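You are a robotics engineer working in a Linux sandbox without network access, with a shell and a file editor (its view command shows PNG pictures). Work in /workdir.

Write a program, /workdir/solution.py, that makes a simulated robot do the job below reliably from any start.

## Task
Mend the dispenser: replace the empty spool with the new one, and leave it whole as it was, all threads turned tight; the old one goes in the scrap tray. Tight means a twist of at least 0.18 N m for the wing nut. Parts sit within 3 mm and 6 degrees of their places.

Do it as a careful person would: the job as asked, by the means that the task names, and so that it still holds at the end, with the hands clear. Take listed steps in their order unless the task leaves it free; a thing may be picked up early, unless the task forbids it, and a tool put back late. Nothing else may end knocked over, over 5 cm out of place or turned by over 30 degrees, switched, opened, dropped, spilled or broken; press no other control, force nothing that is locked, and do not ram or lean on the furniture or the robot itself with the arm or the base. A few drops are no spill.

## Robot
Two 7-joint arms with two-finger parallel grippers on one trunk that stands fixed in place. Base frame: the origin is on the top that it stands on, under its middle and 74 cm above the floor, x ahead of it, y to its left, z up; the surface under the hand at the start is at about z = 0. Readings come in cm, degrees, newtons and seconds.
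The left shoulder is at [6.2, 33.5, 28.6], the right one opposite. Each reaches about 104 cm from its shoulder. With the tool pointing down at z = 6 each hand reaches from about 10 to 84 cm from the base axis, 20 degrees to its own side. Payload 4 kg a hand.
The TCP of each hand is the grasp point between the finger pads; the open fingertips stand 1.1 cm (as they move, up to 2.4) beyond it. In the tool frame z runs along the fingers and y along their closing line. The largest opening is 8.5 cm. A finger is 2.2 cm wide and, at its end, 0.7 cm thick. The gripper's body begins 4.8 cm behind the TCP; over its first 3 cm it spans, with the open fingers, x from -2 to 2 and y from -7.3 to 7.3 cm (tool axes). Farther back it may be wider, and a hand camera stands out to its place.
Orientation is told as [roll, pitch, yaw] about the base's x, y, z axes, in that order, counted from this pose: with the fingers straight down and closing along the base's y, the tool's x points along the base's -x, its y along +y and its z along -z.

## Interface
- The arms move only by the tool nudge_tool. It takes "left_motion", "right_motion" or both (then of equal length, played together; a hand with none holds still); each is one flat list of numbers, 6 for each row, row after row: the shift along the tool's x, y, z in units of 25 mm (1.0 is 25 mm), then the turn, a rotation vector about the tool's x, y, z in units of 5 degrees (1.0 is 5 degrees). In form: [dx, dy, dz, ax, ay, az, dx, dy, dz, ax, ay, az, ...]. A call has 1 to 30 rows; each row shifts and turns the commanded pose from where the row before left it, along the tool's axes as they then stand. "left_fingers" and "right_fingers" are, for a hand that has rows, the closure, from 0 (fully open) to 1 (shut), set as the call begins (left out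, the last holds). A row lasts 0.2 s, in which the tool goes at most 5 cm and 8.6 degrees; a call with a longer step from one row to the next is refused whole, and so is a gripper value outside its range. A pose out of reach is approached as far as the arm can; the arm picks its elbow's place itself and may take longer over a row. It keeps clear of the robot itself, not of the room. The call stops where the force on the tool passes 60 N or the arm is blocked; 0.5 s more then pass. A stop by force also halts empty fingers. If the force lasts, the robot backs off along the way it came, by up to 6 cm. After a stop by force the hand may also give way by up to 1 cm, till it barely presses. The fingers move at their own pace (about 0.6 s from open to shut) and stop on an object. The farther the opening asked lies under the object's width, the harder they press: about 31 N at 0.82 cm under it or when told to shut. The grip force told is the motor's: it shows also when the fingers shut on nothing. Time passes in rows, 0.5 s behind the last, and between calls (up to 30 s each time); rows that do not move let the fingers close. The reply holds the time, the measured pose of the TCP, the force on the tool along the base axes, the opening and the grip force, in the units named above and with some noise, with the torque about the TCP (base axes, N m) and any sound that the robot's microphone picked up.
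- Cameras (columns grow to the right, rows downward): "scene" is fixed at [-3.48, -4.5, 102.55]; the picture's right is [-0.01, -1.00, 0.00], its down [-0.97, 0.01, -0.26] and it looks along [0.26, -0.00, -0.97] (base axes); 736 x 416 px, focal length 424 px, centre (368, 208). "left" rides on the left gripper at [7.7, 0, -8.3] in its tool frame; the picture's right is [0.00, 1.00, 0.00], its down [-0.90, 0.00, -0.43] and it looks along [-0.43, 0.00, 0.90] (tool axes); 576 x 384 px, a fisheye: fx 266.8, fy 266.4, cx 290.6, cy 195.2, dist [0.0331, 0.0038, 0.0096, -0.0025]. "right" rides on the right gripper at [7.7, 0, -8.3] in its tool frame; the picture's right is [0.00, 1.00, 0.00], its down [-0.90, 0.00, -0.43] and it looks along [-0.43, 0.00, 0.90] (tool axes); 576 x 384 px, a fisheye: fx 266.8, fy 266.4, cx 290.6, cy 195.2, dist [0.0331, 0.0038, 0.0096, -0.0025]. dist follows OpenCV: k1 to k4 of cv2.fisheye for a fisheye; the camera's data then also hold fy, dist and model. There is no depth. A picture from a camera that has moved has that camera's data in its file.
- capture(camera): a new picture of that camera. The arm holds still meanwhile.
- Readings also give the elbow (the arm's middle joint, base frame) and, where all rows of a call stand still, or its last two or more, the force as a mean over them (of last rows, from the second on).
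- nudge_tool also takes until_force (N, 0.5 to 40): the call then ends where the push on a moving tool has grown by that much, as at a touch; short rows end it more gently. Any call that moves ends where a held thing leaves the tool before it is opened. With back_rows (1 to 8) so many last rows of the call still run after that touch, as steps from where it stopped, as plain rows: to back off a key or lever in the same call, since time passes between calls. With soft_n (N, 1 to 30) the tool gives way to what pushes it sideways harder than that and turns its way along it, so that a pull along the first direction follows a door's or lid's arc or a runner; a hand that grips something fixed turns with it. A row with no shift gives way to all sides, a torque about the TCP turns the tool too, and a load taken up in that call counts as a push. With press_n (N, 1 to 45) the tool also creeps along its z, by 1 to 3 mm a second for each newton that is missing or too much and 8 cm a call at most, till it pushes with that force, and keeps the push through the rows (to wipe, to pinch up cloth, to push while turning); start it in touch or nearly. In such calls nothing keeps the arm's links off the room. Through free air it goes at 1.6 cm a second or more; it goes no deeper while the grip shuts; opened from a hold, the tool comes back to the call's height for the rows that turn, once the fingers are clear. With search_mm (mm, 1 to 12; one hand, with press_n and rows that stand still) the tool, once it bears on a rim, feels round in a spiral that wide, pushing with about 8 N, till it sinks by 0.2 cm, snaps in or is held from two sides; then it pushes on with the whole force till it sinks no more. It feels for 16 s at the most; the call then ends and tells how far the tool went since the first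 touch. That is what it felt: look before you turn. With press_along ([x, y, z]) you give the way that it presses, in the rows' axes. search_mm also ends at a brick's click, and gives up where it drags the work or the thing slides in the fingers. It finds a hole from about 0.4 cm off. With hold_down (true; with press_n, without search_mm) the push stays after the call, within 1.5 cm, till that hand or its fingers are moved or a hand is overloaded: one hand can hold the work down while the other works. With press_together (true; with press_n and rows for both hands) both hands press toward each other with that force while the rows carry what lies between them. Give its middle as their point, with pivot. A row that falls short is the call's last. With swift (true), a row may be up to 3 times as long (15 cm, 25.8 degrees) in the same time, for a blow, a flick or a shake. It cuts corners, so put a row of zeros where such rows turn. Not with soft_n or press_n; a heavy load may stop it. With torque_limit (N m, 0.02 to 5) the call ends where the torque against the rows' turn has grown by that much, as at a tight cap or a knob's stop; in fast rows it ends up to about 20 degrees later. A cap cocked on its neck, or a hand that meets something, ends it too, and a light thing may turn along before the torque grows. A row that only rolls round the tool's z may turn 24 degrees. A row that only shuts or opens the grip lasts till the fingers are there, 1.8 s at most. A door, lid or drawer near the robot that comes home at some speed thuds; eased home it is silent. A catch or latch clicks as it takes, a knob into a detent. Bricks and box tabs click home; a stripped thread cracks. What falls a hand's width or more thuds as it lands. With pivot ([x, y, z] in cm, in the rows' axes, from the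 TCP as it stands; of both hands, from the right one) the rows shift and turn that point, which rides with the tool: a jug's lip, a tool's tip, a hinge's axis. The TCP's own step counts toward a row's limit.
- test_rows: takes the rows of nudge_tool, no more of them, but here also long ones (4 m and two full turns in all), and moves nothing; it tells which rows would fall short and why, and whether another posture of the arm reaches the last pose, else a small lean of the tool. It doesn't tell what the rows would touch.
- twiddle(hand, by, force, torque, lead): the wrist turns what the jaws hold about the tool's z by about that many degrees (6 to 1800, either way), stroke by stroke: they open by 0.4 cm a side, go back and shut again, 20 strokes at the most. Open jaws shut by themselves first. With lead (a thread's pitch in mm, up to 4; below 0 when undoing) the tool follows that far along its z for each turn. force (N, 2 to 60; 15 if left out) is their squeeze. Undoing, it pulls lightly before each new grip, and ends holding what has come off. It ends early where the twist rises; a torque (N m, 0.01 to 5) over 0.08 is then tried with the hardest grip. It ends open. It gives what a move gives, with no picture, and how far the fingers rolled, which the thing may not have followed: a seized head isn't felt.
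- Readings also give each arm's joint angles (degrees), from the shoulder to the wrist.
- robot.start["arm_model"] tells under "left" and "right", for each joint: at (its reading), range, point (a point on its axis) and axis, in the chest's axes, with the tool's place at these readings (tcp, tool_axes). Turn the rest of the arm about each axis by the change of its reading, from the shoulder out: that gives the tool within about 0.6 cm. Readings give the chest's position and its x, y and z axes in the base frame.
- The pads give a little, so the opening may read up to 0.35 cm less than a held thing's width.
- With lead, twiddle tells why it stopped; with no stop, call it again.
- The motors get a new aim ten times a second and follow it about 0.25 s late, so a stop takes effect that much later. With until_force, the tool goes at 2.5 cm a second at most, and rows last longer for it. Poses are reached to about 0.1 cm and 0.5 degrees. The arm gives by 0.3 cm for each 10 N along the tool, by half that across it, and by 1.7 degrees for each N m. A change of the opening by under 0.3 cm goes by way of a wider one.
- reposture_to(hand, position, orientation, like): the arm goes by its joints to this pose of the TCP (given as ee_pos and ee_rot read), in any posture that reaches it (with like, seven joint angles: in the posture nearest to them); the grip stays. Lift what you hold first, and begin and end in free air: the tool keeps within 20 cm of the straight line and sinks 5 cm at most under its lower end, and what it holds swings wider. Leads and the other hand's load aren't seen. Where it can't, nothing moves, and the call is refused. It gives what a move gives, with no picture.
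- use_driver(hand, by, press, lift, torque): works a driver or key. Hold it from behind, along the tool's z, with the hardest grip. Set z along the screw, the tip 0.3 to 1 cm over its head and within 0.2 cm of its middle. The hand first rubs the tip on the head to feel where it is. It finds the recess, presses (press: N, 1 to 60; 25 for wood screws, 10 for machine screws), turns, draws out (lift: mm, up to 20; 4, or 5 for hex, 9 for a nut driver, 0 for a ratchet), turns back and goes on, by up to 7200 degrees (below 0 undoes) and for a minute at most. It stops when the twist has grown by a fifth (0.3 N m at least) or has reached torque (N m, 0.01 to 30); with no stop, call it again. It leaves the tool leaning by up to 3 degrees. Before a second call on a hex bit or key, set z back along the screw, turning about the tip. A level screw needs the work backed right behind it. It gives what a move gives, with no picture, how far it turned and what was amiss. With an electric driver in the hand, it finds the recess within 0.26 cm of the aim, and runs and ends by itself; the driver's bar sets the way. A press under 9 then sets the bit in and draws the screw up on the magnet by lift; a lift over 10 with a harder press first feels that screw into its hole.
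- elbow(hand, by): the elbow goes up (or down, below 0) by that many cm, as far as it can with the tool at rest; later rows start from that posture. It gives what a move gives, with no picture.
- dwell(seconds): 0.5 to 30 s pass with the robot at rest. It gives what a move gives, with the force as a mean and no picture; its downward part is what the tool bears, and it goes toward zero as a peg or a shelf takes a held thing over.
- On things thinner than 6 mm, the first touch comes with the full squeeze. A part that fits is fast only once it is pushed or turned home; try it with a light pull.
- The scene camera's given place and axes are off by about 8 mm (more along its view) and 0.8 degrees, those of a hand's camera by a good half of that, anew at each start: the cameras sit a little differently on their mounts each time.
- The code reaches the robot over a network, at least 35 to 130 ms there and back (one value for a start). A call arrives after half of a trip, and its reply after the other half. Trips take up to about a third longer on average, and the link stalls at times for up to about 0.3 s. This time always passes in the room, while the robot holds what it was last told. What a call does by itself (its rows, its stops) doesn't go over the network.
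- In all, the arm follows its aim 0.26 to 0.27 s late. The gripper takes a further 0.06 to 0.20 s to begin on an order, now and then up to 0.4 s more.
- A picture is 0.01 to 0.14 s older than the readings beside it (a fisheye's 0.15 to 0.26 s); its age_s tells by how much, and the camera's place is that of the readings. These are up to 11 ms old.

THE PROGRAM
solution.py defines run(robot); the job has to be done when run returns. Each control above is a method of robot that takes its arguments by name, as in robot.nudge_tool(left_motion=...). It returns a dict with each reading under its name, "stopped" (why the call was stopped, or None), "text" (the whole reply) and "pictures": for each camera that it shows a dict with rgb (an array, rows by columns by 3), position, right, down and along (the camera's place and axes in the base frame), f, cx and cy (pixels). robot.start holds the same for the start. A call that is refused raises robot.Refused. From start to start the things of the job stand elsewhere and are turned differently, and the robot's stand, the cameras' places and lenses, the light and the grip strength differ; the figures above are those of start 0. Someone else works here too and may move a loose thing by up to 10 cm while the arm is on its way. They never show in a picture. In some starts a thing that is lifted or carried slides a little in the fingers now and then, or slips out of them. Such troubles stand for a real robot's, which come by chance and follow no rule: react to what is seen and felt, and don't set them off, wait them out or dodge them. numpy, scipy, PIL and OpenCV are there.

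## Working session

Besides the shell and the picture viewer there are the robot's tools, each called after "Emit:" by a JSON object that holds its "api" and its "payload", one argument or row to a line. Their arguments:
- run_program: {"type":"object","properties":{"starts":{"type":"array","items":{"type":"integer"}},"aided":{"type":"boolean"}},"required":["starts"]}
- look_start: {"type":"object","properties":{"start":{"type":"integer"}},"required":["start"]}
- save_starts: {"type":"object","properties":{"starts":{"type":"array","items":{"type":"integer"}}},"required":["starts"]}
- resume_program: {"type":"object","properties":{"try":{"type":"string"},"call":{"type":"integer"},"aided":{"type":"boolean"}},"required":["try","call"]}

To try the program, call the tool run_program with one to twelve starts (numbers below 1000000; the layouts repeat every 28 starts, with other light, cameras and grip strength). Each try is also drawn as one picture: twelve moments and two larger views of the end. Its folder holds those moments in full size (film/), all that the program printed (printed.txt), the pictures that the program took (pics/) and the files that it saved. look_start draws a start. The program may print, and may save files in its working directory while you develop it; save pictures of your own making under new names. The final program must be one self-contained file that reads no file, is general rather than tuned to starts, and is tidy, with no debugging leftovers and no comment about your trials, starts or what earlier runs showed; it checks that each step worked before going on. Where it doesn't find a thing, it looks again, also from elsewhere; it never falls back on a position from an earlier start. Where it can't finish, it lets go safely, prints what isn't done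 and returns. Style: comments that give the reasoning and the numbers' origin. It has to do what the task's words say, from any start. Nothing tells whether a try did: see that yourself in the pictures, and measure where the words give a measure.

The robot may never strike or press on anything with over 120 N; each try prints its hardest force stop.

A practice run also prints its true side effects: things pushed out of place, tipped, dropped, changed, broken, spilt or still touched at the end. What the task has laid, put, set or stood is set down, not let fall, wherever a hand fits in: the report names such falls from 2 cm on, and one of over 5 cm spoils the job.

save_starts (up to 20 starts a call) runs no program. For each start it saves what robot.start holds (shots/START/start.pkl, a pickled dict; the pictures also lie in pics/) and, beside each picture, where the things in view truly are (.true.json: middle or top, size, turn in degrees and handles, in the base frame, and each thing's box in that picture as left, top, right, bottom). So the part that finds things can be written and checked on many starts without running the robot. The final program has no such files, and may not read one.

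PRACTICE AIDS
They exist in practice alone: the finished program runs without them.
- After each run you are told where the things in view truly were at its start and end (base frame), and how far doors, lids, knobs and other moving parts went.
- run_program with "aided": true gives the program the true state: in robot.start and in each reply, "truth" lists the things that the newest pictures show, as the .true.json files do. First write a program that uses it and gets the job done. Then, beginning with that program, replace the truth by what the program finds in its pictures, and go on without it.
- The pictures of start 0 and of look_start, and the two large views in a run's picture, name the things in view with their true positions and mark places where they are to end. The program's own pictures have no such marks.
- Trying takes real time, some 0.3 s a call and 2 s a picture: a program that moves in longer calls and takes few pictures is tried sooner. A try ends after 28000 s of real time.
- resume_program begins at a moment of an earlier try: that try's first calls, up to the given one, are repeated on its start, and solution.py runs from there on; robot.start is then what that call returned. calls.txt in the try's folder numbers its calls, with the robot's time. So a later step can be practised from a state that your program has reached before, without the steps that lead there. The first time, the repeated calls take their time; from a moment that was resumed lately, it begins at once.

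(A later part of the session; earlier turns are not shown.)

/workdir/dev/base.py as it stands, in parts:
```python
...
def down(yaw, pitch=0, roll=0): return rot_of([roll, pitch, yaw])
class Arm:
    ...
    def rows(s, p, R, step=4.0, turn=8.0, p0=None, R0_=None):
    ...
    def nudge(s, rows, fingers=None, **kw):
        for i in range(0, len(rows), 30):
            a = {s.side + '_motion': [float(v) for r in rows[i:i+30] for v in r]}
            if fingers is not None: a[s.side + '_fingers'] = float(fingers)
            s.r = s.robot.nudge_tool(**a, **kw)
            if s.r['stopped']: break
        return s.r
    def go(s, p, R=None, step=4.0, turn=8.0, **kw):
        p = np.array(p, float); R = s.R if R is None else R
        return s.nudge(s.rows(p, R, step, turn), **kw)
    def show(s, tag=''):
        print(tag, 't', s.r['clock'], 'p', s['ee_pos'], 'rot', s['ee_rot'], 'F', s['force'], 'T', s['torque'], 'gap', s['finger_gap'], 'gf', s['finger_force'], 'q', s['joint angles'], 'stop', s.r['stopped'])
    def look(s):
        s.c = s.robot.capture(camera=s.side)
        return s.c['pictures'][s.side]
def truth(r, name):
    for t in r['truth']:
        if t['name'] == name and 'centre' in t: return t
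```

View /tmp/m.png

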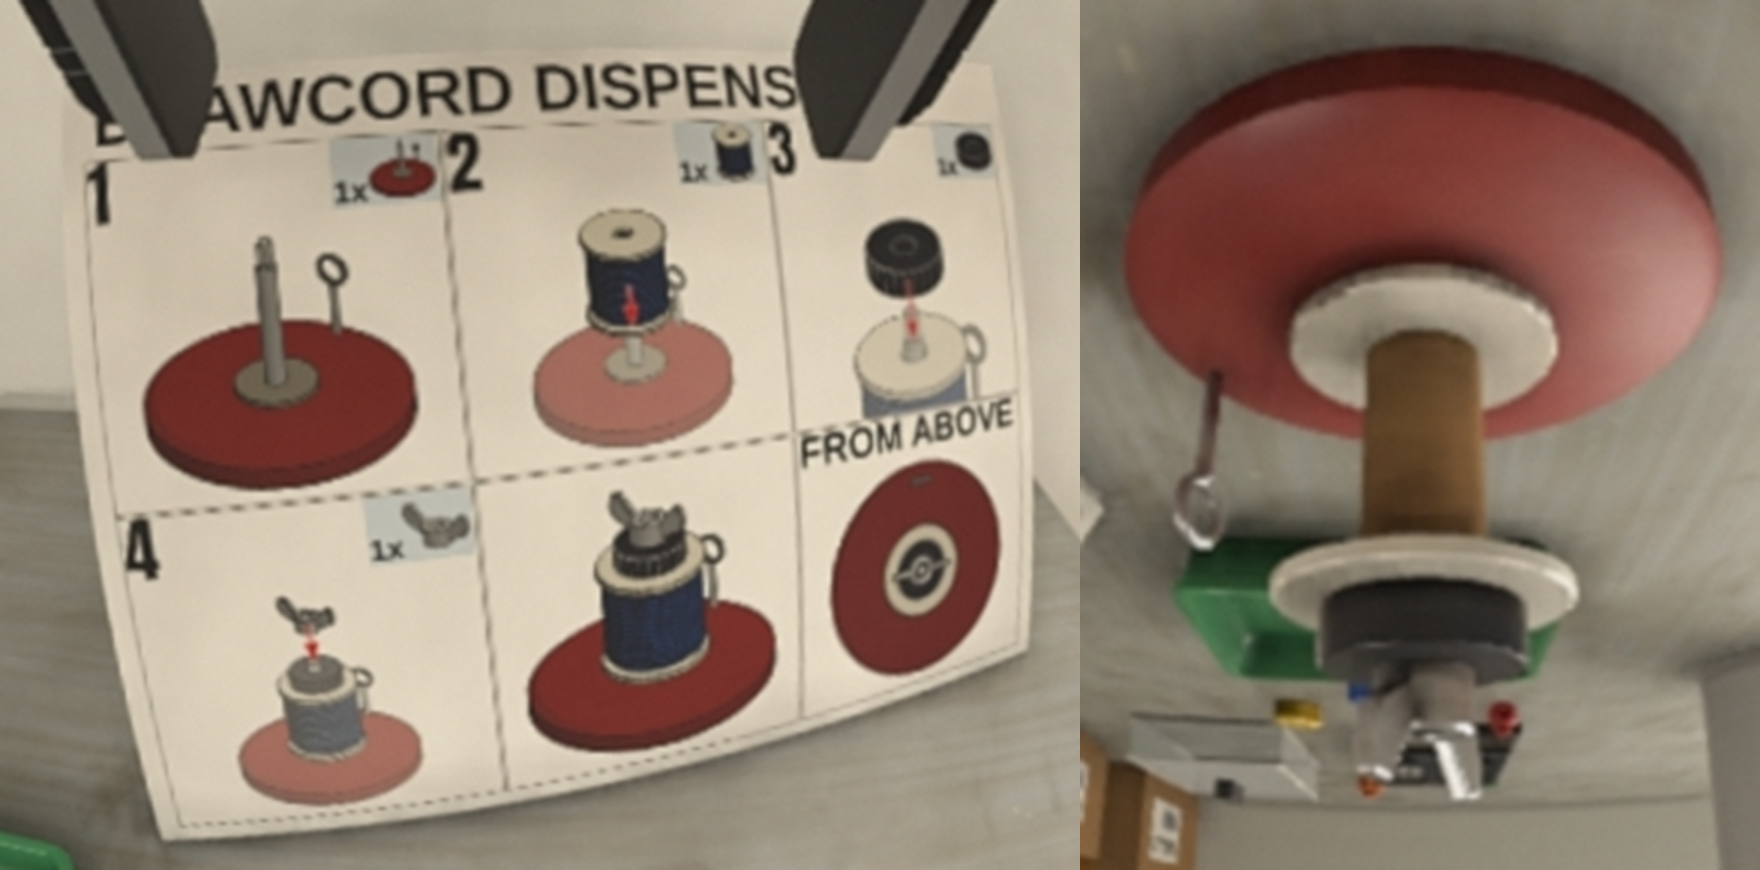

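```bash
cd /workdir; cat >> dev/base.py <<'EOF'
def tr(r, *names):
    print('   TRUTH', [(t['name'], t['centre'], t['yaw'], t['tilt']) for t in r.get('truth', []) if t['name'] in names and 'centre' in t])
def words(r):
    print('   TEXT', [l for l in r['text'].split('\n') if not l.startswith(('left_', 'right_', 'chest', 'clock'))])
STILL = [0.0] * 6
EOF
cat > dev/e2.py <<'EOF'
def run(robot):
    a = Arm(robot, 'right')
    c = np.array(truth(robot.start, 'dispenser foot')['centre'])
    yaw = truth(robot.start, 'wing nut')['yaw']
    a.go([c[0], c[1], 30], down(0))
    a.go([c[0], c[1], 16], down(yaw), fingers=0.55); a.show()
    a.go([c[0], c[1], 11.8], down(yaw), step=1); a.show()
    a.go([c[0], c[1], 11.8], down(yaw), step=1); a.show(); a.look()
    a.nudge([STILL]*5, fingers=1); a.show('shut'); words(a.r); a.look()
    for i in range(3):
        a.r = robot.twiddle(hand='right', by=-180, force=30, lead=-1.25); a.show('tw'); words(a.r); a.look(); tr(a.c, 'wing nut', 'dispenser foot', 'brake disc')
EOF
cat dev/base.py dev/e2.py > solution.py
```

```text
(no output)
```

Emit:
{"api": "run_program", "payload": {
  "starts": [0],
  "aided": true
}}

```text
start 0: the program ran to its end; ended at 81 s after 13 calls; force stops 0; side effects: none; picture: runs/005_start0/film.png
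truly, at the start (base frame, cm): dispenser foot middle [26.6, -6.3, 4.9], turned -65.0 degrees; spool middle [12.0, -19.1, 2.9], turned -33.0 degrees; brake disc middle [26.6, -6.3, 8.5], turned -65.0 degrees; wing nut middle [26.6, -6.3, 10.2], turned -65.0 degrees; empty spool middle [26.6, -6.3, 5.0], turned -65.0 degrees; scrap tray top [28.5, 17.0, 0.4], turned -90.0 degrees; leaflet middle [51.1, -11.2, 13.3], turned -79.0 degrees; scrap tray middle [28.5, 17.0, 1.3], turned -90.0 degrees; strap buckle middle [28.0, 34.5, 0.7], turned -30.0 degrees
truly, at the end (base frame, cm): dispenser foot middle [26.5, -6.3, 4.9], turned -65.0 degrees; spool middle [12.0, -19.1, 2.9], turned -33.0 degrees; brake disc middle [26.5, -6.3, 8.5], turned -65.0 degrees; wing nut middle [26.5, -6.3, 10.2], turned -37.0 degrees; empty spool middle [26.5, -6.3, 5.0], turned -65.0 degrees; scrap tray top [28.5, 17.0, 0.4], turned -90.0 degrees; leaflet middle [51.1, -11.2, 13.3], turned -79.0 degrees; scrap tray middle [28.5, 17.0, 1.3], turned -90.0 degrees; strap buckle middle [28.0, 34.5, 0.7], turned -30.0 degrees
 t 4.7 p [26.68, -6.12, 16.21] rot [-0.1, 0.4, -64.8] F [0.7, -0.1, 0.0] T [0.04, 0.0, 0.0] gap 3.85 gf 0.0 q [14.1, 23.3, -49.3, 117.3, 22.8, 49.2, 38.9] stop None
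 t 6.3 p [26.51, -6.28, 11.85] rot [0.0, -0.3, -64.7] F [0.2, -0.6, 0.7] T [-0.03, -0.03, -0.01] gap 3.85 gf 0.0 q [19.7, 27.7, -43.9, 121.3, 29.2, 42.0, 32.6] stop None
 t 7.2 p [26.6, -6.29, 11.79] rot [0.3, 0.2, -65.2] F [0.6, -0.7, 0.2] T [0.03, 0.02, 0.02] gap 3.85 gf 0.1 q [19.2, 27.5, -43.9, 121.6, 29.1, 41.2, 32.6] stop None
shut t 9.4 p [26.55, -6.33, 11.81] rot [0.2, 0.2, -65.2] F [-2.7, -0.7, 0.5] T [0.0, 0.02, 0.02] gap 1.73 gf 31.2 q [19.2, 27.5, -43.9, 121.7, 29.0, 41.2, 32.6] stop None
   TEXT ["right joints allow a turn about the tool's z of: [310.0, -190.0]"]
tw t 33.0 p [26.56, -6.34, 11.88] rot [0.2, 0.2, -65.6] F [0.1, 0.1, 0.5] T [0.0, 0.01, 0.01] gap 2.68 gf 0.1 q [20.2, 26.9, -42.2, 121.6, 27.5, 40.9, 33.8] stop None
   TEXT ['fingers rolled: -180.0', 'strokes: 3']
   TRUTH [('dispenser foot', [26.5, -6.3, 4.9], -65.0, 0), ('brake disc', [26.5, -6.3, 8.5], -65.0, 0), ('wing nut', [26.5, -6.3, 10.2], -36.0, 0)]
tw t 57.0 p [26.52, -6.29, 11.89] rot [0.3, 0.3, -65.6] F [0.6, 0.0, -0.3] T [-0.02, 0.0, -0.02] gap 2.75 gf 0.1 q [21.4, 26.3, -40.7, 121.8, 26.5, 40.3, 34.6] stop None
   TEXT ['fingers rolled: -180.0', 'strokes: 3']
   TRUTH [('dispenser foot', [26.5, -6.3, 4.9], -65.0, 0), ('brake disc', [26.6, -6.3, 8.5], -65.0, 0), ('wing nut', [26.5, -6.3, 10.2], -36.0, 0)]
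tw t 81.3 p [26.56, -6.37, 11.93] rot [0.4, 0.1, -65.6] F [-0.4, 0.7, -0.4] T [-0.01, 0.01, 0.02] gap 2.67 gf 0.1 q [21.9, 26.0, -39.9, 121.8, 25.9, 40.2, 35.3] stop None
   TEXT ['fingers rolled: -180.0', 'strokes: 3']
   TRUTH [('dispenser foot', [26.5, -6.3, 4.9], -65.0, 0), ('brake disc', [26.5, -6.3, 8.5], -65.0, 0), ('wing nut', [26.5, -6.3, 10.2], -37.0, 0)]
```

```bash
cd /workdir; cat > dev/e3.py <<'EOF'
def run(robot):
    a = Arm(robot, 'right')
    cp, cR = a.p, a.R
    def rep(tag):
        print(tag, 'dp', np.round(a.p - cp, 2), 'dr', np.round(np.degrees(Rot.from_matrix(a.R @ cR.T).as_rotvec()), 2), a['joint angles'], a.r['clock'])
    def go(p, R, tag, still=0, **k):
        nonlocal cp, cR
        p = np.array(p, float)
        a.nudge(a.rows(p, R, p0=cp, R0_=cR, **k) + [STILL]*still); cp, cR = p, R
        rep(tag)
    go([26.6, -6.3, 30], down(0), 'far')
    for i in range(3): a.nudge([STILL]*2); rep('still')
    a.r = robot.dwell(seconds=2); rep('dwell')
    go([26.6, -6.3, 20], down(-65), 'far')
    for i in range(2): a.nudge([STILL]*2); rep('still')
    for i in range(6): go(cp + [0, 0, -0.5], cR, 'z-0.5')
    for i in range(5): go(cp + [0.05, 0, 0], cR, 'x+0.05')
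    for i in range(5): go(cp + [-0.05, 0, 0], cR, 'x-0.05')
    for i in range(4): go(cp + [0, 0.1, 0], cR, 'y+0.1')
    for i in range(4): go(cp + [0, -0.1, 0], cR, 'y-0.1')
    for y in range(-35, 116, 30): go(cp, down(y), 'yaw%d' % y)
    for y in range(85, -66, -30): go(cp, down(y), 'yaw%d' % y)
    go(cp, down(110), 'yaw110', turn=23)
    go(cp, down(-65), 'yaw-65', turn=23)
    go(cp, down(110), 'yaw110', turn=23, still=3)
    go(cp, down(-65), 'yaw-65', turn=23, still=3)
EOF
cat dev/base.py dev/e3.py > solution.py
```

```text
(no output)
```

Emit:
{"api": "run_program", "payload": {
  "starts": [0]
}}

```text
start 0: the program ran to its end; ended at 64 s after 48 calls; force stops 0; side effects: none; picture: runs/006_start0/film.png
truly, at the start (base frame, cm): dispenser foot middle [26.6, -6.3, 4.9], turned -65.0 degrees; spool middle [12.0, -19.1, 2.9], turned -33.0 degrees; brake disc middle [26.6, -6.3, 8.5], turned -65.0 degrees; wing nut middle [26.6, -6.3, 10.2], turned -65.0 degrees; empty spool middle [26.6, -6.3, 5.0], turned -65.0 degrees; scrap tray top [28.5, 17.0, 0.4], turned -90.0 degrees; leaflet middle [51.1, -11.2, 13.3], turned -79.0 degrees; scrap tray middle [28.5, 17.0, 1.3], turned -90.0 degrees; strap buckle middle [28.0, 34.5, 0.7], turned -30.0 degrees
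truly, at the end (base frame, cm): dispenser foot middle [26.6, -6.3, 4.9], turned -65.0 degrees; spool middle [12.0, -19.1, 2.9], turned -33.0 degrees; brake disc middle [26.6, -6.3, 8.5], turned -65.0 degrees; wing nut middle [26.6, -6.3, 10.2], turned -65.0 degrees; empty spool middle [26.6, -6.3, 5.0], turned -65.0 degrees; scrap tray top [28.5, 17.0, 0.4], turned -90.0 degrees; leaflet middle [51.1, -11.2, 13.3], turned -79.0 degrees; scrap tray middle [28.5, 17.0, 1.3], turned -90.0 degrees; strap buckle middle [28.0, 34.5, 0.7], turned -30.0 degrees
.05 dp [0.   0.09 0.09] dr [-0.05 -0.13  0.  ] [13.3, 22.4, -50.7, 116.7, 22.5, 51.0, 38.5] 26.5
y+0.1 dp [-0.01 -0.01  0.08] dr [-0.05 -0.13  0.  ] [13.3, 22.4, -50.7, 116.7, 22.5, 50.9, 38.5] 27.3
y+0.1 dp [-0.01  0.06  0.09] dr [-0.05 -0.13  0.  ] [13.6, 22.5, -50.7, 116.5, 22.6, 51.0, 38.3] 28.2
y+0.1 dp [0.01 0.07 0.08] dr [-0.05 -0.13  0.  ] [13.9, 22.7, -50.6, 116.3, 22.7, 51.1, 38.1] 29.0
y+0.1 dp [-0.01  0.08  0.09] dr [-0.05 -0.13  0.  ] [14.1, 22.8, -50.5, 116.2, 22.8, 51.2, 38.0] 29.9
y-0.1 dp [0.   0.07 0.08] dr [-0.05 -0.13  0.  ] [13.8, 22.7, -50.6, 116.3, 22.7, 51.1, 38.1] 30.7
y-0.1 dp [0.   0.07 0.08] dr [-0.05 -0.13  0.  ] [13.6, 22.6, -50.6, 116.5, 22.6, 51.0, 38.3] 31.6
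y-0.1 dp [-0.09  0.08  0.08] dr [-0.05 -0.13  0.  ] [13.5, 22.4, -50.7, 116.7, 22.5, 50.9, 38.3] 32.5
y-0.1 dp [0.02 0.07 0.07] dr [-0.05 -0.13  0.  ] [13.2, 22.4, -50.7, 116.7, 22.5, 50.9, 38.6] 33.4
yaw-35 dp [0.01 0.03 0.02] dr [ 0.19 -0.25  0.1 ] [8.0, 25.4, -59.0, 117.0, 27.8, 52.4, 63.1] 34.8
yaw-5 dp [-0.03  0.05  0.06] dr [ 0.29 -0.13  0.2 ] [3.2, 30.5, -68.4, 116.8, 34.6, 56.1, 85.7] 36.3
yaw25 dp [0.01 0.03 0.03] dr [0.09 0.04 0.  ] [0.7, 36.1, -76.1, 116.5, 40.9, 60.7, 108.5] 37.7
yaw55 dp [ 0.    0.06 -0.01] dr [0.25 0.19 0.2 ] [-0.7, 42.4, -83.3, 116.5, 46.8, 66.2, 131.9] 39.2
yaw85 dp [0.05 0.03 0.08] dr [0.  0.  0.3] [-0.7, 48.6, -89.7, 116.4, 51.8, 72.6, 155.9] 40.6
yaw115 dp [0.02 0.03 0.02] dr [ 0.31 -0.19  0.1 ] [1.2, 60.8, -101.0, 116.8, 59.5, 85.7, 175.3] 42.2
yaw85 dp [-0.01 -0.01 -0.01] dr [-0.02 -0.2  -0.1 ] [0.1, 54.5, -95.3, 116.7, 56.0, 78.9, 149.9] 43.7
yaw55 dp [ 0.02 -0.05 -0.01] dr [-0.2  -0.11  0.1 ] [-0.5, 48.9, -89.9, 116.5, 52.1, 73.1, 125.1] 45.1
yaw25 dp [0.02 0.01 0.08] dr [-0.1  -0.27 -0.1 ] [-0.4, 42.1, -83.3, 116.5, 46.9, 66.5, 101.2] 46.6
yaw-5 dp [-0.01  0.04 -0.04] dr [-0.11 -0.09  0.1 ] [1.1, 36.0, -75.7, 116.5, 40.9, 60.7, 78.4] 48.0
yaw-35 dp [-0.05  0.04  0.01] dr [-0.14 -0.02 -0.1 ] [3.7, 30.8, -68.3, 116.5, 34.8, 56.6, 55.0] 49.5
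yaw-65 dp [-0.03  0.04  0.03] dr [0.05 0.13 0.1 ] [7.6, 26.0, -59.7, 116.6, 28.1, 53.0, 32.7] 51.0
yaw110 dp [-0.08  0.14  0.1 ] dr [0.28 0.1  0.4 ] [5.3, 71.3, -110.5, 116.6, 63.9, 98.6, 163.1] 54.2
yaw-65 dp [0.02 0.   0.08] dr [-0.05 -0.13 -0.1 ] [60.4, 14.4, 9.8, 118.3, -3.1, 47.4, 66.1] 57.0
yaw110 dp [0.02 0.05 0.03] dr [-0.09 -0.03 -0.1 ] [5.4, 71.2, -110.3, 116.5, 63.9, 98.7, 162.7] 60.3
yaw-65 dp [-0.04  0.01  0.05] dr [-0.08  0.18 -0.  ] [60.2, 14.6, 9.8, 118.3, -3.4, 47.6, 66.6] 63.7
```

```bash
cd /workdir; cat $(ls -d runs/* | tail -1)/printed.txt
```

```text
far dp [-0.07 -0.11 -0.1 ] dr [-0.2 -0.2 -0.1] [-8.4, 20.5, -80.2, 101.3, 21.1, 76.2, 103.5] 2.3
still dp [-0.07 -0.11 -0.1 ] dr [ 0.   0.  -0.1] [-8.9, 20.5, -80.4, 101.3, 20.9, 76.0, 103.8] 3.3
still dp [-0.07 -0.11 -0.1 ] dr [ 0.   0.  -0.1] [-8.9, 20.5, -80.4, 101.3, 20.9, 76.0, 103.8] 4.4
still dp [-0.07 -0.11 -0.1 ] dr [ 0.   0.  -0.1] [-8.9, 20.5, -80.4, 101.3, 20.9, 76.0, 103.8] 5.4
dwell dp [-0.07 -0.11 -0.1 ] dr [ 0.   0.  -0.1] [-8.9, 20.5, -80.4, 101.3, 20.9, 76.0, 103.8] 8.0
far dp [0.02 0.08 0.15] dr [-0.18 -0.08 -0.2 ] [10.3, 19.4, -53.4, 113.5, 18.8, 56.2, 42.0] 10.5
still dp [0.02 0.08 0.17] dr [-0.05 -0.13  0.  ] [10.2, 19.3, -53.5, 113.5, 18.9, 56.2, 42.2] 11.6
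still dp [0.02 0.08 0.16] dr [-0.05 -0.13  0.  ] [10.2, 19.3, -53.5, 113.5, 18.9, 56.2, 42.2] 12.6
z-0.5 dp [-0.07  0.09  0.11] dr [-0.09 -0.04  0.  ] [10.8, 19.8, -53.0, 114.2, 19.4, 55.2, 41.4] 13.6
z-0.5 dp [-0.06  0.07  0.01] dr [-0.05 -0.13  0.  ] [11.3, 20.3, -52.5, 114.8, 20.1, 54.2, 40.8] 14.4
z-0.5 dp [-0.02  0.1   0.02] dr [-0.05 -0.13  0.  ] [11.9, 20.9, -52.1, 115.3, 20.8, 53.4, 40.2] 15.2
z-0.5 dp [-0.07  0.12  0.03] dr [-0.09 -0.04  0.  ] [12.4, 21.4, -51.7, 115.8, 21.3, 52.5, 39.6] 16.1
z-0.5 dp [-0.02  0.1   0.03] dr [-0.05 -0.13  0.  ] [12.9, 21.9, -51.2, 116.3, 22.0, 51.7, 39.0] 17.0
z-0.5 dp [-0.02  0.08 -0.01] dr [-0.14 -0.18  0.  ] [13.4, 22.5, -50.6, 116.7, 22.7, 50.8, 38.4] 17.9
x+0.05 dp [-0.08  0.09  0.01] dr [-0.05 -0.13  0.  ] [13.4, 22.5, -50.7, 116.8, 22.7, 50.8, 38.4] 18.8
x+0.05 dp [-0.02  0.01  0.  ] dr [-0.05 -0.13  0.  ] [13.1, 22.5, -50.7, 116.8, 22.6, 50.8, 38.6] 19.6
x+0.05 dp [-0.07  0.01  0.01] dr [-0.05 -0.13  0.  ] [13.1, 22.4, -50.7, 116.8, 22.6, 50.8, 38.6] 20.4
x+0.05 dp [0.01 0.   0.  ] dr [-0.05 -0.13  0.  ] [13.1, 22.5, -50.6, 116.7, 22.7, 50.8, 38.7] 21.3
x+0.05 dp [-0.05  0.01  0.  ] dr [-0.05 -0.13  0.  ] [13.1, 22.5, -50.6, 116.7, 22.7, 50.8, 38.7] 22.2
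x-0.05 dp [-0.    0.01  0.  ] dr [-0.05 -0.13  0.  ] [13.1, 22.5, -50.6, 116.7, 22.7, 50.8, 38.7] 23.1
x-0.05 dp [0.05 0.01 0.  ] dr [-0.05 -0.13  0.  ] [13.1, 22.5, -50.6, 116.7, 22.7, 50.8, 38.7] 23.9
x-0.05 dp [-0.01  0.01  0.11] dr [-0.05 -0.13  0.  ] [13.0, 22.3, -50.8, 116.7, 22.5, 50.9, 38.8] 24.8
x-0.05 dp [0.04 0.01 0.1 ] dr [-0.05 -0.13  0.  ] [13.0, 22.4, -50.8, 116.7, 22.5, 50.9, 38.8] 25.6
x-0.05 dp [0.   0.09 0.09] dr [-0.05 -0.13  0.  ] [13.3, 22.4, -50.7, 116.7, 22.5, 51.0, 38.5] 26.5
y+0.1 dp [-0.01 -0.01  0.08] dr [-0.05 -0.13  0.  ] [13.3, 22.4, -50.7, 116.7, 22.5, 50.9, 38.5] 27.3
y+0.1 dp [-0.01  0.06  0.09] dr [-0.05 -0.13  0.  ] [13.6, 22.5, -50.7, 116.5, 22.6, 51.0, 38.3] 28.2
y+0.1 dp [0.01 0.07 0.08] dr [-0.05 -0.13  0.  ] [13.9, 22.7, -50.6, 116.3, 22.7, 51.1, 38.1] 29.0
y+0.1 dp [-0.01  0.08  0.09] dr [-0.05 -0.13  0.  ] [14.1, 22.8, -50.5, 116.2, 22.8, 51.2, 38.0] 29.9
y-0.1 dp [0.   0.07 0.08] dr [-0.05 -0.13  0.  ] [13.8, 22.7, -50.6, 116.3, 22.7, 51.1, 38.1] 30.7
y-0.1 dp [0.   0.07 0.08] dr [-0.05 -0.13  0.  ] [13.6, 22.6, -50.6, 116.5, 22.6, 51.0, 38.3] 31.6
y-0.1 dp [-0.09  0.08  0.08] dr [-0.05 -0.13  0.  ] [13.5, 22.4, -50.7, 116.7, 22.5, 50.9, 38.3] 32.5
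y-0.1 dp [0.02 0.07 0.07] dr [-0.05 -0.13  0.  ] [13.2, 22.4, -50.7, 116.7, 22.5, 50.9, 38.6] 33.4
yaw-35 dp [0.01 0.03 0.02] dr [ 0.19 -0.25  0.1 ] [8.0, 25.4, -59.0, 117.0, 27.8, 52.4, 63.1] 34.8
yaw-5 dp [-0.03  0.05  0.06] dr [ 0.29 -0.13  0.2 ] [3.2, 30.5, -68.4, 116.8, 34.6, 56.1, 85.7] 36.3
yaw25 dp [0.01 0.03 0.03] dr [0.09 0.04 0.  ] [0.7, 36.1, -76.1, 116.5, 40.9, 60.7, 108.5] 37.7
yaw55 dp [ 0.    0.06 -0.01] dr [0.25 0.19 0.2 ] [-0.7, 42.4, -83.3, 116.5, 46.8, 66.2, 131.9] 39.2
yaw85 dp [0.05 0.03 0.08] dr [0.  0.  0.3] [-0.7, 48.6, -89.7, 116.4, 51.8, 72.6, 155.9] 40.6
yaw115 dp [0.02 0.03 0.02] dr [ 0.31 -0.19  0.1 ] [1.2, 60.8, -101.0, 116.8, 59.5, 85.7, 175.3] 42.2
yaw85 dp [-0.01 -0.01 -0.01] dr [-0.02 -0.2  -0.1 ] [0.1, 54.5, -95.3, 116.7, 56.0, 78.9, 149.9] 43.7
yaw55 dp [ 0.02 -0.05 -0.01] dr [-0.2  -0.11  0.1 ] [-0.5, 48.9, -89.9, 116.5, 52.1, 73.1, 125.1] 45.1
yaw25 dp [0.02 0.01 0.08] dr [-0.1  -0.27 -0.1 ] [-0.4, 42.1, -83.3, 116.5, 46.9, 66.5, 101.2] 46.6
yaw-5 dp [-0.01  0.04 -0.04] dr [-0.11 -0.09  0.1 ] [1.1, 36.0, -75.7, 116.5, 40.9, 60.7, 78.4] 48.0
yaw-35 dp [-0.05  0.04  0.01] dr [-0.14 -0.02 -0.1 ] [3.7, 30.8, -68.3, 116.5, 34.8, 56.6, 55.0] 49.5
yaw-65 dp [-0.03  0.04  0.03] dr [0.05 0.13 0.1 ] [7.6, 26.0, -59.7, 116.6, 28.1, 53.0, 32.7] 51.0
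yaw110 dp [-0.08  0.14  0.1 ] dr [0.28 0.1  0.4 ] [5.3, 71.3, -110.5, 116.6, 63.9, 98.6, 163.1] 54.2
yaw-65 dp [0.02 0.   0.08] dr [-0.05 -0.13 -0.1 ] [60.4, 14.4, 9.8, 118.3, -3.1, 47.4, 66.1] 57.0
yaw110 dp [0.02 0.05 0.03] dr [-0.09 -0.03 -0.1 ] [5.4, 71.2, -110.3, 116.5, 63.9, 98.7, 162.7] 60.3
yaw-65 dp [-0.04  0.01  0.05] dr [-0.08  0.18 -0.  ] [60.2, 14.6, 9.8, 118.3, -3.4, 47.6, 66.6] 63.7
```

```bash
cd /workdir; cat > dev/base.py <<'EOF'
import math, pickle
import numpy as np, cv2
from scipy.spatial.transform import Rotation as Rot
R0 = np.diag([-1.0, 1.0, -1.0])
STILL = [0.0] * 6
def rot_of(rpy): return Rot.from_euler('xyz', rpy, degrees=True).as_matrix() @ R0
def down(yaw, pitch=0, roll=0): return rot_of([roll, pitch, yaw])
class Arm:
    def __init__(s, robot, side):
        s.robot, s.side = robot, side
        s.r = robot.start
        if side + '_ee_pos' not in s.r: s.r = robot.dwell(seconds=0.5)
        s.sync()
    def sync(s): s.cp, s.cR = s.p, s.R
    def __getitem__(s, k): return s.r[s.side + '_' + k]
    @property
    def p(s): return np.array(s['ee_pos'], float)
    @property
    def R(s): return rot_of(s['ee_rot'])
    def rows(s, p, R, step=4.0, turn=8.0, spin=None):
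        p0, Ra = s.cp, s.cR
        rv = Rot.from_matrix(Ra.T @ R).as_rotvec() if spin is None else np.array([0, 0, -math.radians(spin)])
        n = max(1, math.ceil(np.linalg.norm(p - p0) / step), math.ceil(np.degrees(np.linalg.norm(rv)) / turn))
        out = []
        for i in range(n):
            Ri = Ra @ Rot.from_rotvec(rv * i / n).as_matrix()
            out.append(list(Ri.T @ (p - p0) / n / 2.5) + list(np.degrees(rv) / n / 5))
        return out
    def nudge(s, rows, fingers=None, **kw):
        for i in range(0, len(rows), 30):
            a = {s.side + '_motion': [float(v) for r in rows[i:i+30] for v in r]}
            if fingers is not None: a[s.side + '_fingers'] = float(fingers)
            s.r = s.robot.nudge_tool(**a, **kw)
            for r in rows[i:i+30]:
                s.cp = s.cp + s.cR @ np.array(r[:3]) * 2.5
                s.cR = s.cR @ Rot.from_rotvec(np.radians(np.array(r[3:]) * 5)).as_matrix()
            if s.r['stopped']: s.sync(); break
        return s.r
    def go(s, p, R=None, step=4.0, turn=8.0, spin=None, still=0, **kw):
        p = np.array(p, float); R = s.cR if R is None else R
        return s.nudge(s.rows(p, R, step, turn, spin) + [STILL] * still, **kw)
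    def grip(s, gap, n=1):
        return s.nudge([STILL] * n, fingers=min(1, max(0, 1 - gap / 8.5)))
    def show(s, tag=''):
        print(tag, 't', s.r['clock'], 'p', s['ee_pos'], 'e', np.round(s.p - s.cp, 2), 'rot', s['ee_rot'], 'F', s['force'], 'T', s['torque'], 'gap', s['finger_gap'], 'gf', s['finger_force'], 'q7', s['joint angles'][6], s.r['stopped'] or '', *extra(s.r))
    def look(s):
        s.c = s.robot.capture(camera=s.side)
        return s.c['pictures'][s.side]
def truth(r, name):
    for t in r['truth']:
        if t['name'] == name and 'centre' in t: return t
def tr(r, *names):
    print('   TRUTH', [(t['name'], t['centre'], t['yaw'], t['tilt']) for t in r.get('truth', []) if t['name'] in names and 'centre' in t])
def extra(r):
    return [l for l in r['text'].split('\n') if not l.startswith(('left_', 'right_', 'chest', 'clock', 'right joints'))]
EOF
cat > dev/e4.py <<'EOF'
def run(robot):
    a = Arm(robot, 'right')
    c = np.array(truth(robot.start, 'dispenser foot')['centre'])
    yaw = truth(robot.start, 'wing nut')['yaw'] - 180
    a.go([c[0], c[1], 30], down(0))
    a.go([c[0], c[1], 16], down(-120))
    a.go([c[0], c[1], 16], down(yaw), fingers=0.35); a.show()
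    z = 11.8
    a.go([c[0], c[1], z], step=1); a.show()
    for i in range(14):
        a.grip(0, 3); a.show('shut')
        if i == 0:
            for k in range(6):
                a.go(a.cp, spin=2, still=2); a.show('   crack')
            a.go(a.cp + [0, 0, 0.0625], spin=168, turn=15, still=3); a.show('turned')
        else:
            a.go(a.cp + [0, 0, 0.0625], spin=180, turn=15, still=3); a.show('turned')
        p = a.cp.copy()
        a.go(p + [0, 0, 0.2], still=3); a.show('pull'); tr(a.r, 'wing nut', 'dispenser foot', 'brake disc')
        if a['force'][2] > -1.5:
            a.go(p + [0, 0, 0.4], still=3); a.show('pull2')
            if a['force'][2] > -1.5: break
        a.go(p)
        a.grip(5.6, 2)
        a.go(a.cp, spin=-180, turn=23)
    a.go(a.cp + [0, 0, 3], step=1); a.show(); a.look(); tr(a.c, 'wing nut', 'dispenser foot', 'brake disc')
EOF
cat dev/base.py dev/e4.py > solution.py; cat > dev/last.sh <<'EOF'
#!/bin/bash
ls -d /workdir/runs/* | tail -${1:-1}
EOF
chmod +x dev/last.sh
```

```text
(no output)
```

Emit:
{"api": "run_program", "payload": {
  "starts": [0],
  "aided": true
}}

```text
start 0: the program ran to its end; ended at 156 s after 76 calls; force stops 0; side effects: wing nut is still touched; picture: runs/007_start0/film.png
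truly, at the start (base frame, cm): dispenser foot middle [26.6, -6.3, 4.9], turned -65.0 degrees; spool middle [12.0, -19.1, 2.9], turned -33.0 degrees; brake disc middle [26.6, -6.3, 8.5], turned -65.0 degrees; wing nut middle [26.6, -6.3, 10.2], turned -65.0 degrees; empty spool middle [26.6, -6.3, 5.0], turned -65.0 degrees; scrap tray top [28.5, 17.0, 0.4], turned -90.0 degrees; leaflet middle [51.1, -11.2, 13.3], turned -79.0 degrees; scrap tray middle [28.5, 17.0, 1.3], turned -90.0 degrees; strap buckle middle [28.0, 34.5, 0.7], turned -30.0 degrees
truly, at the end (base frame, cm): dispenser foot middle [26.6, -6.3, 4.9], turned -65.0 degrees; spool middle [12.0, -19.1, 2.9], turned -33.0 degrees; brake disc middle [26.6, -6.3, 8.5], turned -65.0 degrees; wing nut middle [26.6, -6.3, 14.5], turned 114.0 degrees; empty spool middle [26.6, -6.3, 5.0], turned -65.0 degrees; scrap tray top [28.5, 17.0, 0.4], turned -90.0 degrees; leaflet middle [51.1, -11.2, 13.3], turned -79.0 degrees; scrap tray middle [28.5, 17.0, 1.3], turned -90.0 degrees; strap buckle middle [28.0, 34.5, 0.7], turned -30.0 degrees
2.83] e [-0.01 -0.05  0.33] rot [-0.1, -0.1, -65.0] F [0.4, -2.8, -9.5] T [-0.05, -0.01, 0.04] gap 1.73 gf 30.7 q7 40.6 
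   TRUTH [('dispenser foot', [26.6, -6.3, 4.9], -65.0, 0), ('brake disc', [26.6, -6.3, 8.5], -65.0, 0), ('wing nut', [26.6, -6.3, 10.7], -66.0, 0)]
shut t 123.5 p [26.54, -6.26, 12.83] e [-0.06  0.04  0.53] rot [0.1, 0.1, 115.2] F [-1.7, 2.4, 0.8] T [-0.01, 0.03, -0.01] gap 1.73 gf 30.7 q7 -62.5 
turned t 127.2 p [26.58, -6.34, 12.9] e [-0.02 -0.04  0.54] rot [0.1, 0.2, -64.6] F [-0.6, -2.1, -3.3] T [-0.06, -0.04, -0.01] gap 1.73 gf 30.7 q7 41.3 
pull t 128.6 p [26.58, -6.34, 12.9] e [-0.02 -0.04  0.34] rot [0.0, 0.3, -64.9] F [0.6, 1.1, -9.8] T [-0.01, -0.06, 0.03] gap 1.73 gf 30.8 q7 41.3 
   TRUTH [('dispenser foot', [26.6, -6.3, 4.9], -65.0, 0), ('brake disc', [26.6, -6.3, 8.5], -65.0, 0), ('wing nut', [26.6, -6.3, 10.8], 114.0, 0)]
shut t 135.9 p [26.58, -6.28, 12.91] e [-0.02  0.02  0.55] rot [-0.1, -0.1, 115.0] F [-4.0, -1.1, 1.3] T [-0.01, 0.0, 0.02] gap 1.7 gf 30.5 q7 -62.2 
turned t 139.6 p [26.55, -6.3, 12.96] e [-0.05  0.    0.53] rot [0.2, -0.1, -64.8] F [-0.9, 0.3, -3.5] T [-0.03, 0.02, 0.03] gap 1.7 gf 30.5 q7 39.4 
pull t 141.0 p [26.55, -6.3, 12.96] e [-0.05  0.    0.33] rot [0.2, -0.1, -64.9] F [1.0, 0.6, -6.4] T [-0.04, -0.02, 0.08] gap 1.7 gf 30.6 q7 39.4 
   TRUTH [('dispenser foot', [26.6, -6.3, 4.9], -65.0, 0), ('brake disc', [26.6, -6.3, 8.5], -65.0, 0), ('wing nut', [26.6, -6.3, 10.8], -66.0, 0)]
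shut t 148.1 p [26.57, -6.29, 13.0] e [-0.03  0.01  0.57] rot [-0.1, -0.2, 115.3] F [-1.1, -0.3, 0.4] T [0.0, 0.0, 0.04] gap 1.71 gf 30.3 q7 -52.1 
turned t 151.8 p [26.6, -6.28, 13.12] e [-0.    0.02  0.63] rot [-0.1, -0.1, -64.7] F [-3.4, 1.2, 0.3] T [0.0, 0.09, 0.0] gap 1.71 gf 31.2 q7 43.7 
pull t 153.2 p [26.53, -6.18, 13.38] e [-0.07  0.12  0.69] rot [0.1, -0.1, -65.1] F [0.2, -0.6, -0.9] T [0.02, 0.0, -0.02] gap 1.71 gf 31.0 q7 43.3 
   TRUTH [('dispenser foot', [26.6, -6.3, 4.9], -65.0, 0), ('brake disc', [26.6, -6.3, 8.5], -65.0, 0), ('wing nut', [26.5, -6.2, 11.2], 114.0, 0)]
pull2 t 154.7 p [26.53, -6.18, 13.58] e [-0.07  0.12  0.69] rot [0.1, -0.1, -65.1] F [-0.3, 0.1, -0.8] T [0.02, 0.04, -0.01] gap 1.71 gf 31.0 q7 43.5 
 t 155.9 p [26.6, -6.26, 16.65] e [-0.    0.04  0.76] rot [0.1, -0.1, -65.1] F [0.7, -0.5, -0.3] T [0.01, 0.04, 0.01] gap 1.71 gf 30.9 q7 47.0 
   TRUTH [('dispenser foot', [26.6, -6.3, 4.9], -65.0, 0), ('brake disc', [26.6, -6.3, 8.5], -65.0, 0), ('wing nut', [26.6, -6.3, 14.5], 114.0, 0)]
```

```bash
cd /workdir; cat $(dev/last.sh)/printed.txt | cut -c1-220
```

```text
 t 9.8 p [26.58, -6.33, 16.09] e [-0.02 -0.03  0.09] rot [0.0, 0.1, 115.1] F [0.8, 0.0, -0.5] T [0.05, -0.01, -0.03] gap 5.51 gf 0.0 q7 -120.1 
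 t 11.4 p [26.55, -6.3, 11.84] e [-0.05  0.    0.04] rot [0.1, 0.1, 115.2] F [0.6, -0.7, 0.1] T [0.03, 0.02, 0.02] gap 5.51 gf 0.1 q7 -122.4 
shut t 13.1 p [26.55, -6.31, 11.83] e [-0.05 -0.01  0.03] rot [0.0, 0.1, 115.2] F [0.4, 0.1, -0.8] T [-0.01, 0.0, 0.01] gap 1.71 gf 30.8 q7 -122.4 
   crack t 14.3 p [26.55, -6.31, 11.83] e [-0.05 -0.01  0.03] rot [0.0, 0.1, 116.7] F [-0.5, -0.2, 0.2] T [0.01, 0.01, -0.05] gap 1.71 gf 30.9 q7 -121.0 
   crack t 15.6 p [26.56, -6.31, 11.83] e [-0.04 -0.01  0.03] rot [0.0, 0.1, 119.0] F [-1.9, 0.2, 1.0] T [0.02, 0.0, -0.08] gap 1.71 gf 31.2 q7 -119.1 
   crack t 16.8 p [26.56, -6.31, 11.83] e [-0.04 -0.01  0.03] rot [0.0, 0.1, 121.0] F [-1.0, 0.8, -0.3] T [-0.01, 0.02, -0.04] gap 1.71 gf 31.0 q7 -117.4 
   crack t 18.1 p [26.56, -6.31, 11.84] e [-0.04 -0.01  0.04] rot [0.0, 0.1, 122.9] F [-0.3, 0.4, 0.7] T [0.01, 0.01, -0.03] gap 1.71 gf 31.1 q7 -115.8 
   crack t 19.3 p [26.56, -6.31, 11.84] e [-0.04 -0.01  0.04] rot [0.0, 0.1, 124.9] F [0.6, -2.5, 1.2] T [0.06, -0.02, -0.08] gap 1.71 gf 30.6 q7 -114.2 
   crack t 20.6 p [26.56, -6.3, 11.84] e [-0.04  0.    0.04] rot [0.0, 0.2, 127.0] F [0.1, -2.5, 0.2] T [0.04, -0.03, -0.03] gap 1.71 gf 30.6 q7 -112.5 
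turned t 24.2 p [26.55, -6.23, 11.89] e [-0.05  0.07  0.03] rot [0.2, 0.1, -64.8] F [-2.5, 0.3, 0.3] T [0.0, -0.02, 0.04] gap 1.71 gf 30.7 q7 22.6 
pull t 25.7 p [26.55, -6.23, 11.89] e [-0.05  0.07 -0.17] rot [0.2, 0.1, -65.1] F [-0.7, 0.4, -3.2] T [0.03, -0.02, 0.04] gap 1.71 gf 30.8 q7 22.4 
   TRUTH [('dispenser foot', [26.6, -6.3, 4.9], -65.0, 0), ('brake disc', [26.6, -6.3, 8.5], -65.0, 0), ('wing nut', [26.6, -6.3, 10.3], 115.0, 0)]
shut t 34.1 p [26.56, -6.25, 11.96] e [-0.04  0.05  0.1 ] rot [-0.1, 0.2, 115.0] F [-0.3, 0.3, -0.5] T [-0.01, 0.0, 0.01] gap 1.69 gf 30.6 q7 -64.1 
turned t 37.8 p [26.56, -6.26, 12.03] e [-0.04  0.04  0.1 ] rot [0.2, 0.1, -64.4] F [-1.6, 2.0, -4.4] T [0.13, 0.0, -0.04] gap 1.69 gf 30.9 q7 37.5 
pull t 39.2 p [26.53, -6.3, 12.02] e [-0.07  0.   -0.11] rot [0.1, 0.1, -64.3] F [-2.5, 2.7, -9.4] T [0.11, 0.04, 0.01] gap 1.69 gf 31.1 q7 37.7 
   TRUTH [('dispenser foot', [26.5, -6.3, 4.9], -65.0, 0), ('brake disc', [26.5, -6.3, 8.5], -65.0, 0), ('wing nut', [26.5, -6.3, 10.3], -65.0, 0)]
shut t 46.8 p [26.54, -6.3, 12.11] e [-0.06  0.    0.18] rot [0.1, -0.2, 115.2] F [-2.0, -1.1, 0.1] T [-0.03, 0.0, -0.02] gap 1.71 gf 31.0 q7 -51.7 
turned t 50.5 p [26.55, -6.31, 12.15] e [-0.05 -0.01  0.16] rot [-0.2, 0.0, -64.6] F [-4.1, -2.9, -0.8] T [-0.03, -0.07, 0.0] gap 1.71 gf 31.2 q7 39.1 
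pull t 52.0 p [26.55, -6.31, 12.16] e [-0.05 -0.01 -0.03] rot [-0.2, 0.0, -65.0] F [-1.1, -3.9, -7.0] T [0.04, -0.06, 0.0] gap 1.71 gf 30.9 q7 38.9 
   TRUTH [('dispenser foot', [26.5, -6.3, 4.9], -65.0, 0), ('brake disc', [26.5, -6.3, 8.5], -65.0, 0), ('wing nut', [26.5, -6.3, 10.4], 114.0, 0)]
shut t 60.0 p [26.57, -6.31, 12.18] e [-0.03 -0.01  0.19] rot [0.2, 0.1, 115.1] F [-2.2, -1.2, 0.7] T [-0.03, 0.03, -0.02] gap 1.72 gf 30.9 q7 -51.1 
turned t 63.6 p [26.55, -6.29, 12.22] e [-0.05  0.01  0.17] rot [0.2, 0.0, -64.9] F [-0.3, -2.9, -0.2] T [0.05, -0.05, -0.03] gap 1.72 gf 31.1 q7 39.9 
pull t 65.1 p [26.56, -6.28, 12.24] e [-0.04  0.02 -0.01] rot [0.0, 0.1, -64.9] F [-2.2, 1.5, -8.5] T [0.03, 0.03, -0.01] gap 1.72 gf 31.1 q7 40.4 
   TRUTH [('dispenser foot', [26.6, -6.3, 4.9], -65.0, 0), ('brake disc', [26.6, -6.3, 8.5], -65.0, 0), ('wing nut', [26.6, -6.3, 10.5], -66.0, 0)]
shut t 73.0 p [26.56, -6.31, 12.38] e [-0.04 -0.01  0.33] rot [0.1, -0.1, 115.1] F [-2.0, -0.9, 0.7] T [-0.03, 0.02, 0.0] gap 1.73 gf 31.0 q7 -59.4 
turned t 76.7 p [26.55, -6.29, 12.43] e [-0.05  0.01  0.32] rot [-0.1, 0.0, -64.8] F [-3.0, -4.5, -2.2] T [-0.02, 0.05, 0.04] gap 1.73 gf 31.0 q7 40.9 
pull t 78.1 p [26.55, -6.28, 12.43] e [-0.05  0.02  0.12] rot [-0.2, 0.0, -64.8] F [-1.7, -3.2, -4.1] T [-0.05, 0.02, 0.03] gap 1.73 gf 30.4 q7 40.9 
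   TRUTH [('dispenser foot', [26.5, -6.3, 4.9], -65.0, 0), ('brake disc', [26.6, -6.3, 8.5], -65.0, 0), ('wing nut', [26.6, -6.3, 10.5], 114.0, 0)]
shut t 85.3 p [26.58, -6.33, 12.52] e [-0.02 -0.03  0.41] rot [0.0, 0.0, 115.0] F [-1.7, -1.5, 1.0] T [0.01, 0.05, -0.02] gap 1.71 gf 31.7 q7 -59.9 
turned t 89.1 p [26.54, -6.27, 12.59] e [-0.06  0.03  0.41] rot [0.2, 0.1, -64.6] F [-3.8, -0.6, -0.2] T [0.02, -0.01, -0.04] gap 1.71 gf 30.8 q7 38.3 
pull t 90.5 p [26.54, -6.27, 12.59] e [-0.06  0.03  0.21] rot [0.1, 0.1, -64.6] F [-2.1, 0.7, -5.5] T [0.02, -0.01, -0.03] gap 1.71 gf 31.2 q7 38.4 
   TRUTH [('dispenser foot', [26.6, -6.3, 4.9], -65.0, 0), ('brake disc', [26.6, -6.3, 8.5], -65.0, 0), ('wing nut', [26.6, -6.3, 10.6], -65.0, 0)]
shut t 97.5 p [26.54, -6.23, 12.59] e [-0.06  0.07  0.41] rot [0.1, -0.1, 114.9] F [-2.1, -1.2, 1.0] T [-0.04, 0.07, -0.02] gap 1.71 gf 30.5 q7 -52.5 
turned t 101.2 p [26.57, -6.33, 12.64] e [-0.03 -0.03  0.4 ] rot [0.1, 0.0, -64.9] F [-0.1, -0.1, -2.7] T [-0.02, 0.06, 0.01] gap 1.71 gf 30.4 q7 38.8 
pull t 102.6 p [26.57, -6.32, 12.65] e [-0.03 -0.02  0.21] rot [0.0, -0.1, -64.9] F [-0.3, -3.0, -9.3] T [-0.03, -0.03, 0.02] gap 1.71 gf 30.8 q7 38.7 
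   TRUTH [('dispenser foot', [26.6, -6.3, 4.9], -65.0, 0), ('brake disc', [26.6, -6.3, 8.5], -65.0, 0), ('wing nut', [26.6, -6.3, 10.6], 115.0, 0)]
shut t 110.4 p [26.53, -6.23, 12.75] e [-0.07  0.07  0.51] rot [-0.2, -0.2, 114.9] F [0.4, 2.0, 0.4] T [-0.03, -0.02, 0.0] gap 1.73 gf 30.5 q7 -52.5 
turned t 114.1 p [26.59, -6.35, 12.82] e [-0.01 -0.05  0.52] rot [0.0, -0.1, -64.8] F [-0.7, -2.3, -3.0] T [-0.08, -0.04, 0.0] gap 1.73 gf 30.2 q7 40.6 
pull t 115.5 p [26.59, -6.35, 12.83] e [-0.01 -0.05  0.33] rot [-0.1, -0.1, -65.0] F [0.4, -2.8, -9.5] T [-0.05, -0.01, 0.04] gap 1.73 gf 30.7 q7 40.6 
   TRUTH [('dispenser foot', [26.6, -6.3, 4.9], -65.0, 0), ('brake disc', [26.6, -6.3, 8.5], -65.0, 0), ('wing nut', [26.6, -6.3, 10.7], -66.0, 0)]
shut t 123.5 p [26.54, -6.26, 12.83] e [-0.06  0.04  0.53] rot [0.1, 0.1, 115.2] F [-1.7, 2.4, 0.8] T [-0.01, 0.03, -0.01] gap 1.73 gf 30.7 q7 -62.5 
turned t 127.2 p [26.58, -6.34, 12.9] e [-0.02 -0.04  0.54] rot [0.1, 0.2, -64.6] F [-0.6, -2.1, -3.3] T [-0.06, -0.04, -0.01] gap 1.73 gf 30.7 q7 41.3 
pull t 128.6 p [26.58, -6.34, 12.9] e [-0.02 -0.04  0.34] rot [0.0, 0.3, -64.9] F [0.6, 1.1, -9.8] T [-0.01, -0.06, 0.03] gap 1.73 gf 30.8 q7 41.3 
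   TRUTH [('dispenser foot', [26.6, -6.3, 4.9], -65.0, 0), ('brake disc', [26.6, -6.3, 8.5], -65.0, 0), ('wing nut', [26.6, -6.3, 10.8], 114.0, 0)]
shut t 135.9 p [26.58, -6.28, 12.91] e [-0.02  0.02  0.55] rot [-0.1, -0.1, 115.0] F [-4.0, -1.1, 1.3] T [-0.01, 0.0, 0.02] gap 1.7 gf 30.5 q7 -62.2 
turned t 139.6 p [26.55, -6.3, 12.96] e [-0.05  0.    0.53] rot [0.2, -0.1, -64.8] F [-0.9, 0.3, -3.5] T [-0.03, 0.02, 0.03] gap 1.7 gf 30.5 q7 39.4 
pull t 141.0 p [26.55, -6.3, 12.96] e [-0.05  0.    0.33] rot [0.2, -0.1, -64.9] F [1.0, 0.6, -6.4] T [-0.04, -0.02, 0.08] gap 1.7 gf 30.6 q7 39.4 
   TRUTH [('dispenser foot', [26.6, -6.3, 4.9], -65.0, 0), ('brake disc', [26.6, -6.3, 8.5], -65.0, 0), ('wing nut', [26.6, -6.3, 10.8], -66.0, 0)]
shut t 148.1 p [26.57, -6.29, 13.0] e [-0.03  0.01  0.57] rot [-0.1, -0.2, 115.3] F [-1.1, -0.3, 0.4] T [0.0, 0.0, 0.04] gap 1.71 gf 30.3 q7 -52.1 
turned t 151.8 p [26.6, -6.28, 13.12] e [-0.    0.02  0.63] rot [-0.1, -0.1, -64.7] F [-3.4, 1.2, 0.3] T [0.0, 0.09, 0.0] gap 1.71 gf 31.2 q7 43.7 
pull t 153.2 p [26.53, -6.18, 13.38] e [-0.07  0.12  0.69] rot [0.1, -0.1, -65.1] F [0.2, -0.6, -0.9] T [0.02, 0.0, -0.02] gap 1.71 gf 31.0 q7 43.3 
   TRUTH [('dispenser foot', [26.6, -6.3, 4.9], -65.0, 0), ('brake disc', [26.6, -6.3, 8.5], -65.0, 0), ('wing nut', [26.5, -6.2, 11.2], 114.0, 0)]
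pull2 t 154.7 p [26.53, -6.18, 13.58] e [-0.07  0.12  0.69] rot [0.1, -0.1, -65.1] F [-0.3, 0.1, -0.8] T [0.02, 0.04, -0.01] gap 1.71 gf 31.0 q7 43.5 
 t 155.9 p [26.6, -6.26, 16.65] e [-0.    0.04  0.76] rot [0.1, -0.1, -65.1] F [0.7, -0.5, -0.3] T [0.01, 0.04, 0.01] gap 1.71 gf 30.9 q7 47.0 
   TRUTH [('dispenser foot', [26.6, -6.3, 4.9], -65.0, 0), ('brake disc', [26.6, -6.3, 8.5], -65.0, 0), ('wing nut', [26.6, -6.3, 14.5], 114.0, 0)]
```

```bash
cd /workdir; cat > dev/e5.py <<'EOF'
def run(robot):
    a = Arm(robot, 'right')
    c = np.array(truth(robot.start, 'dispenser foot')['centre'])
    yaw = truth(robot.start, 'wing nut')['yaw']
    a.go([c[0], c[1], 30], down(0))
    a.go([c[0], c[1], 16], down(yaw), fingers=0.35); a.show()
    z = 11.8
    a.go([c[0], c[1], z], step=1); a.show()
    a.grip(0, 3); a.show('shut')
    for i in range(3):
        a.r = robot.dwell(seconds=2); print(a['torque'], a['force'])
    for k in range(30):
        a.go(a.cp, spin=-4, still=3); print(k, a['ee_rot'][2], a['torque'], a['force'], a['finger_gap'], truth(a.r, 'wing nut')['yaw'], truth(a.r, 'dispenser foot')['yaw'], truth(a.r, 'brake disc')['yaw'], extra(a.r))
    a.grip(5.6, 2); a.show()
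    p = a.cp.copy()
    a.go(p + [0, 0, 3]); a.show('up'); a.go(p); a.show('down')
EOF
cat dev/base.py dev/e5.py > solution.py
```

```text
(no output)
```

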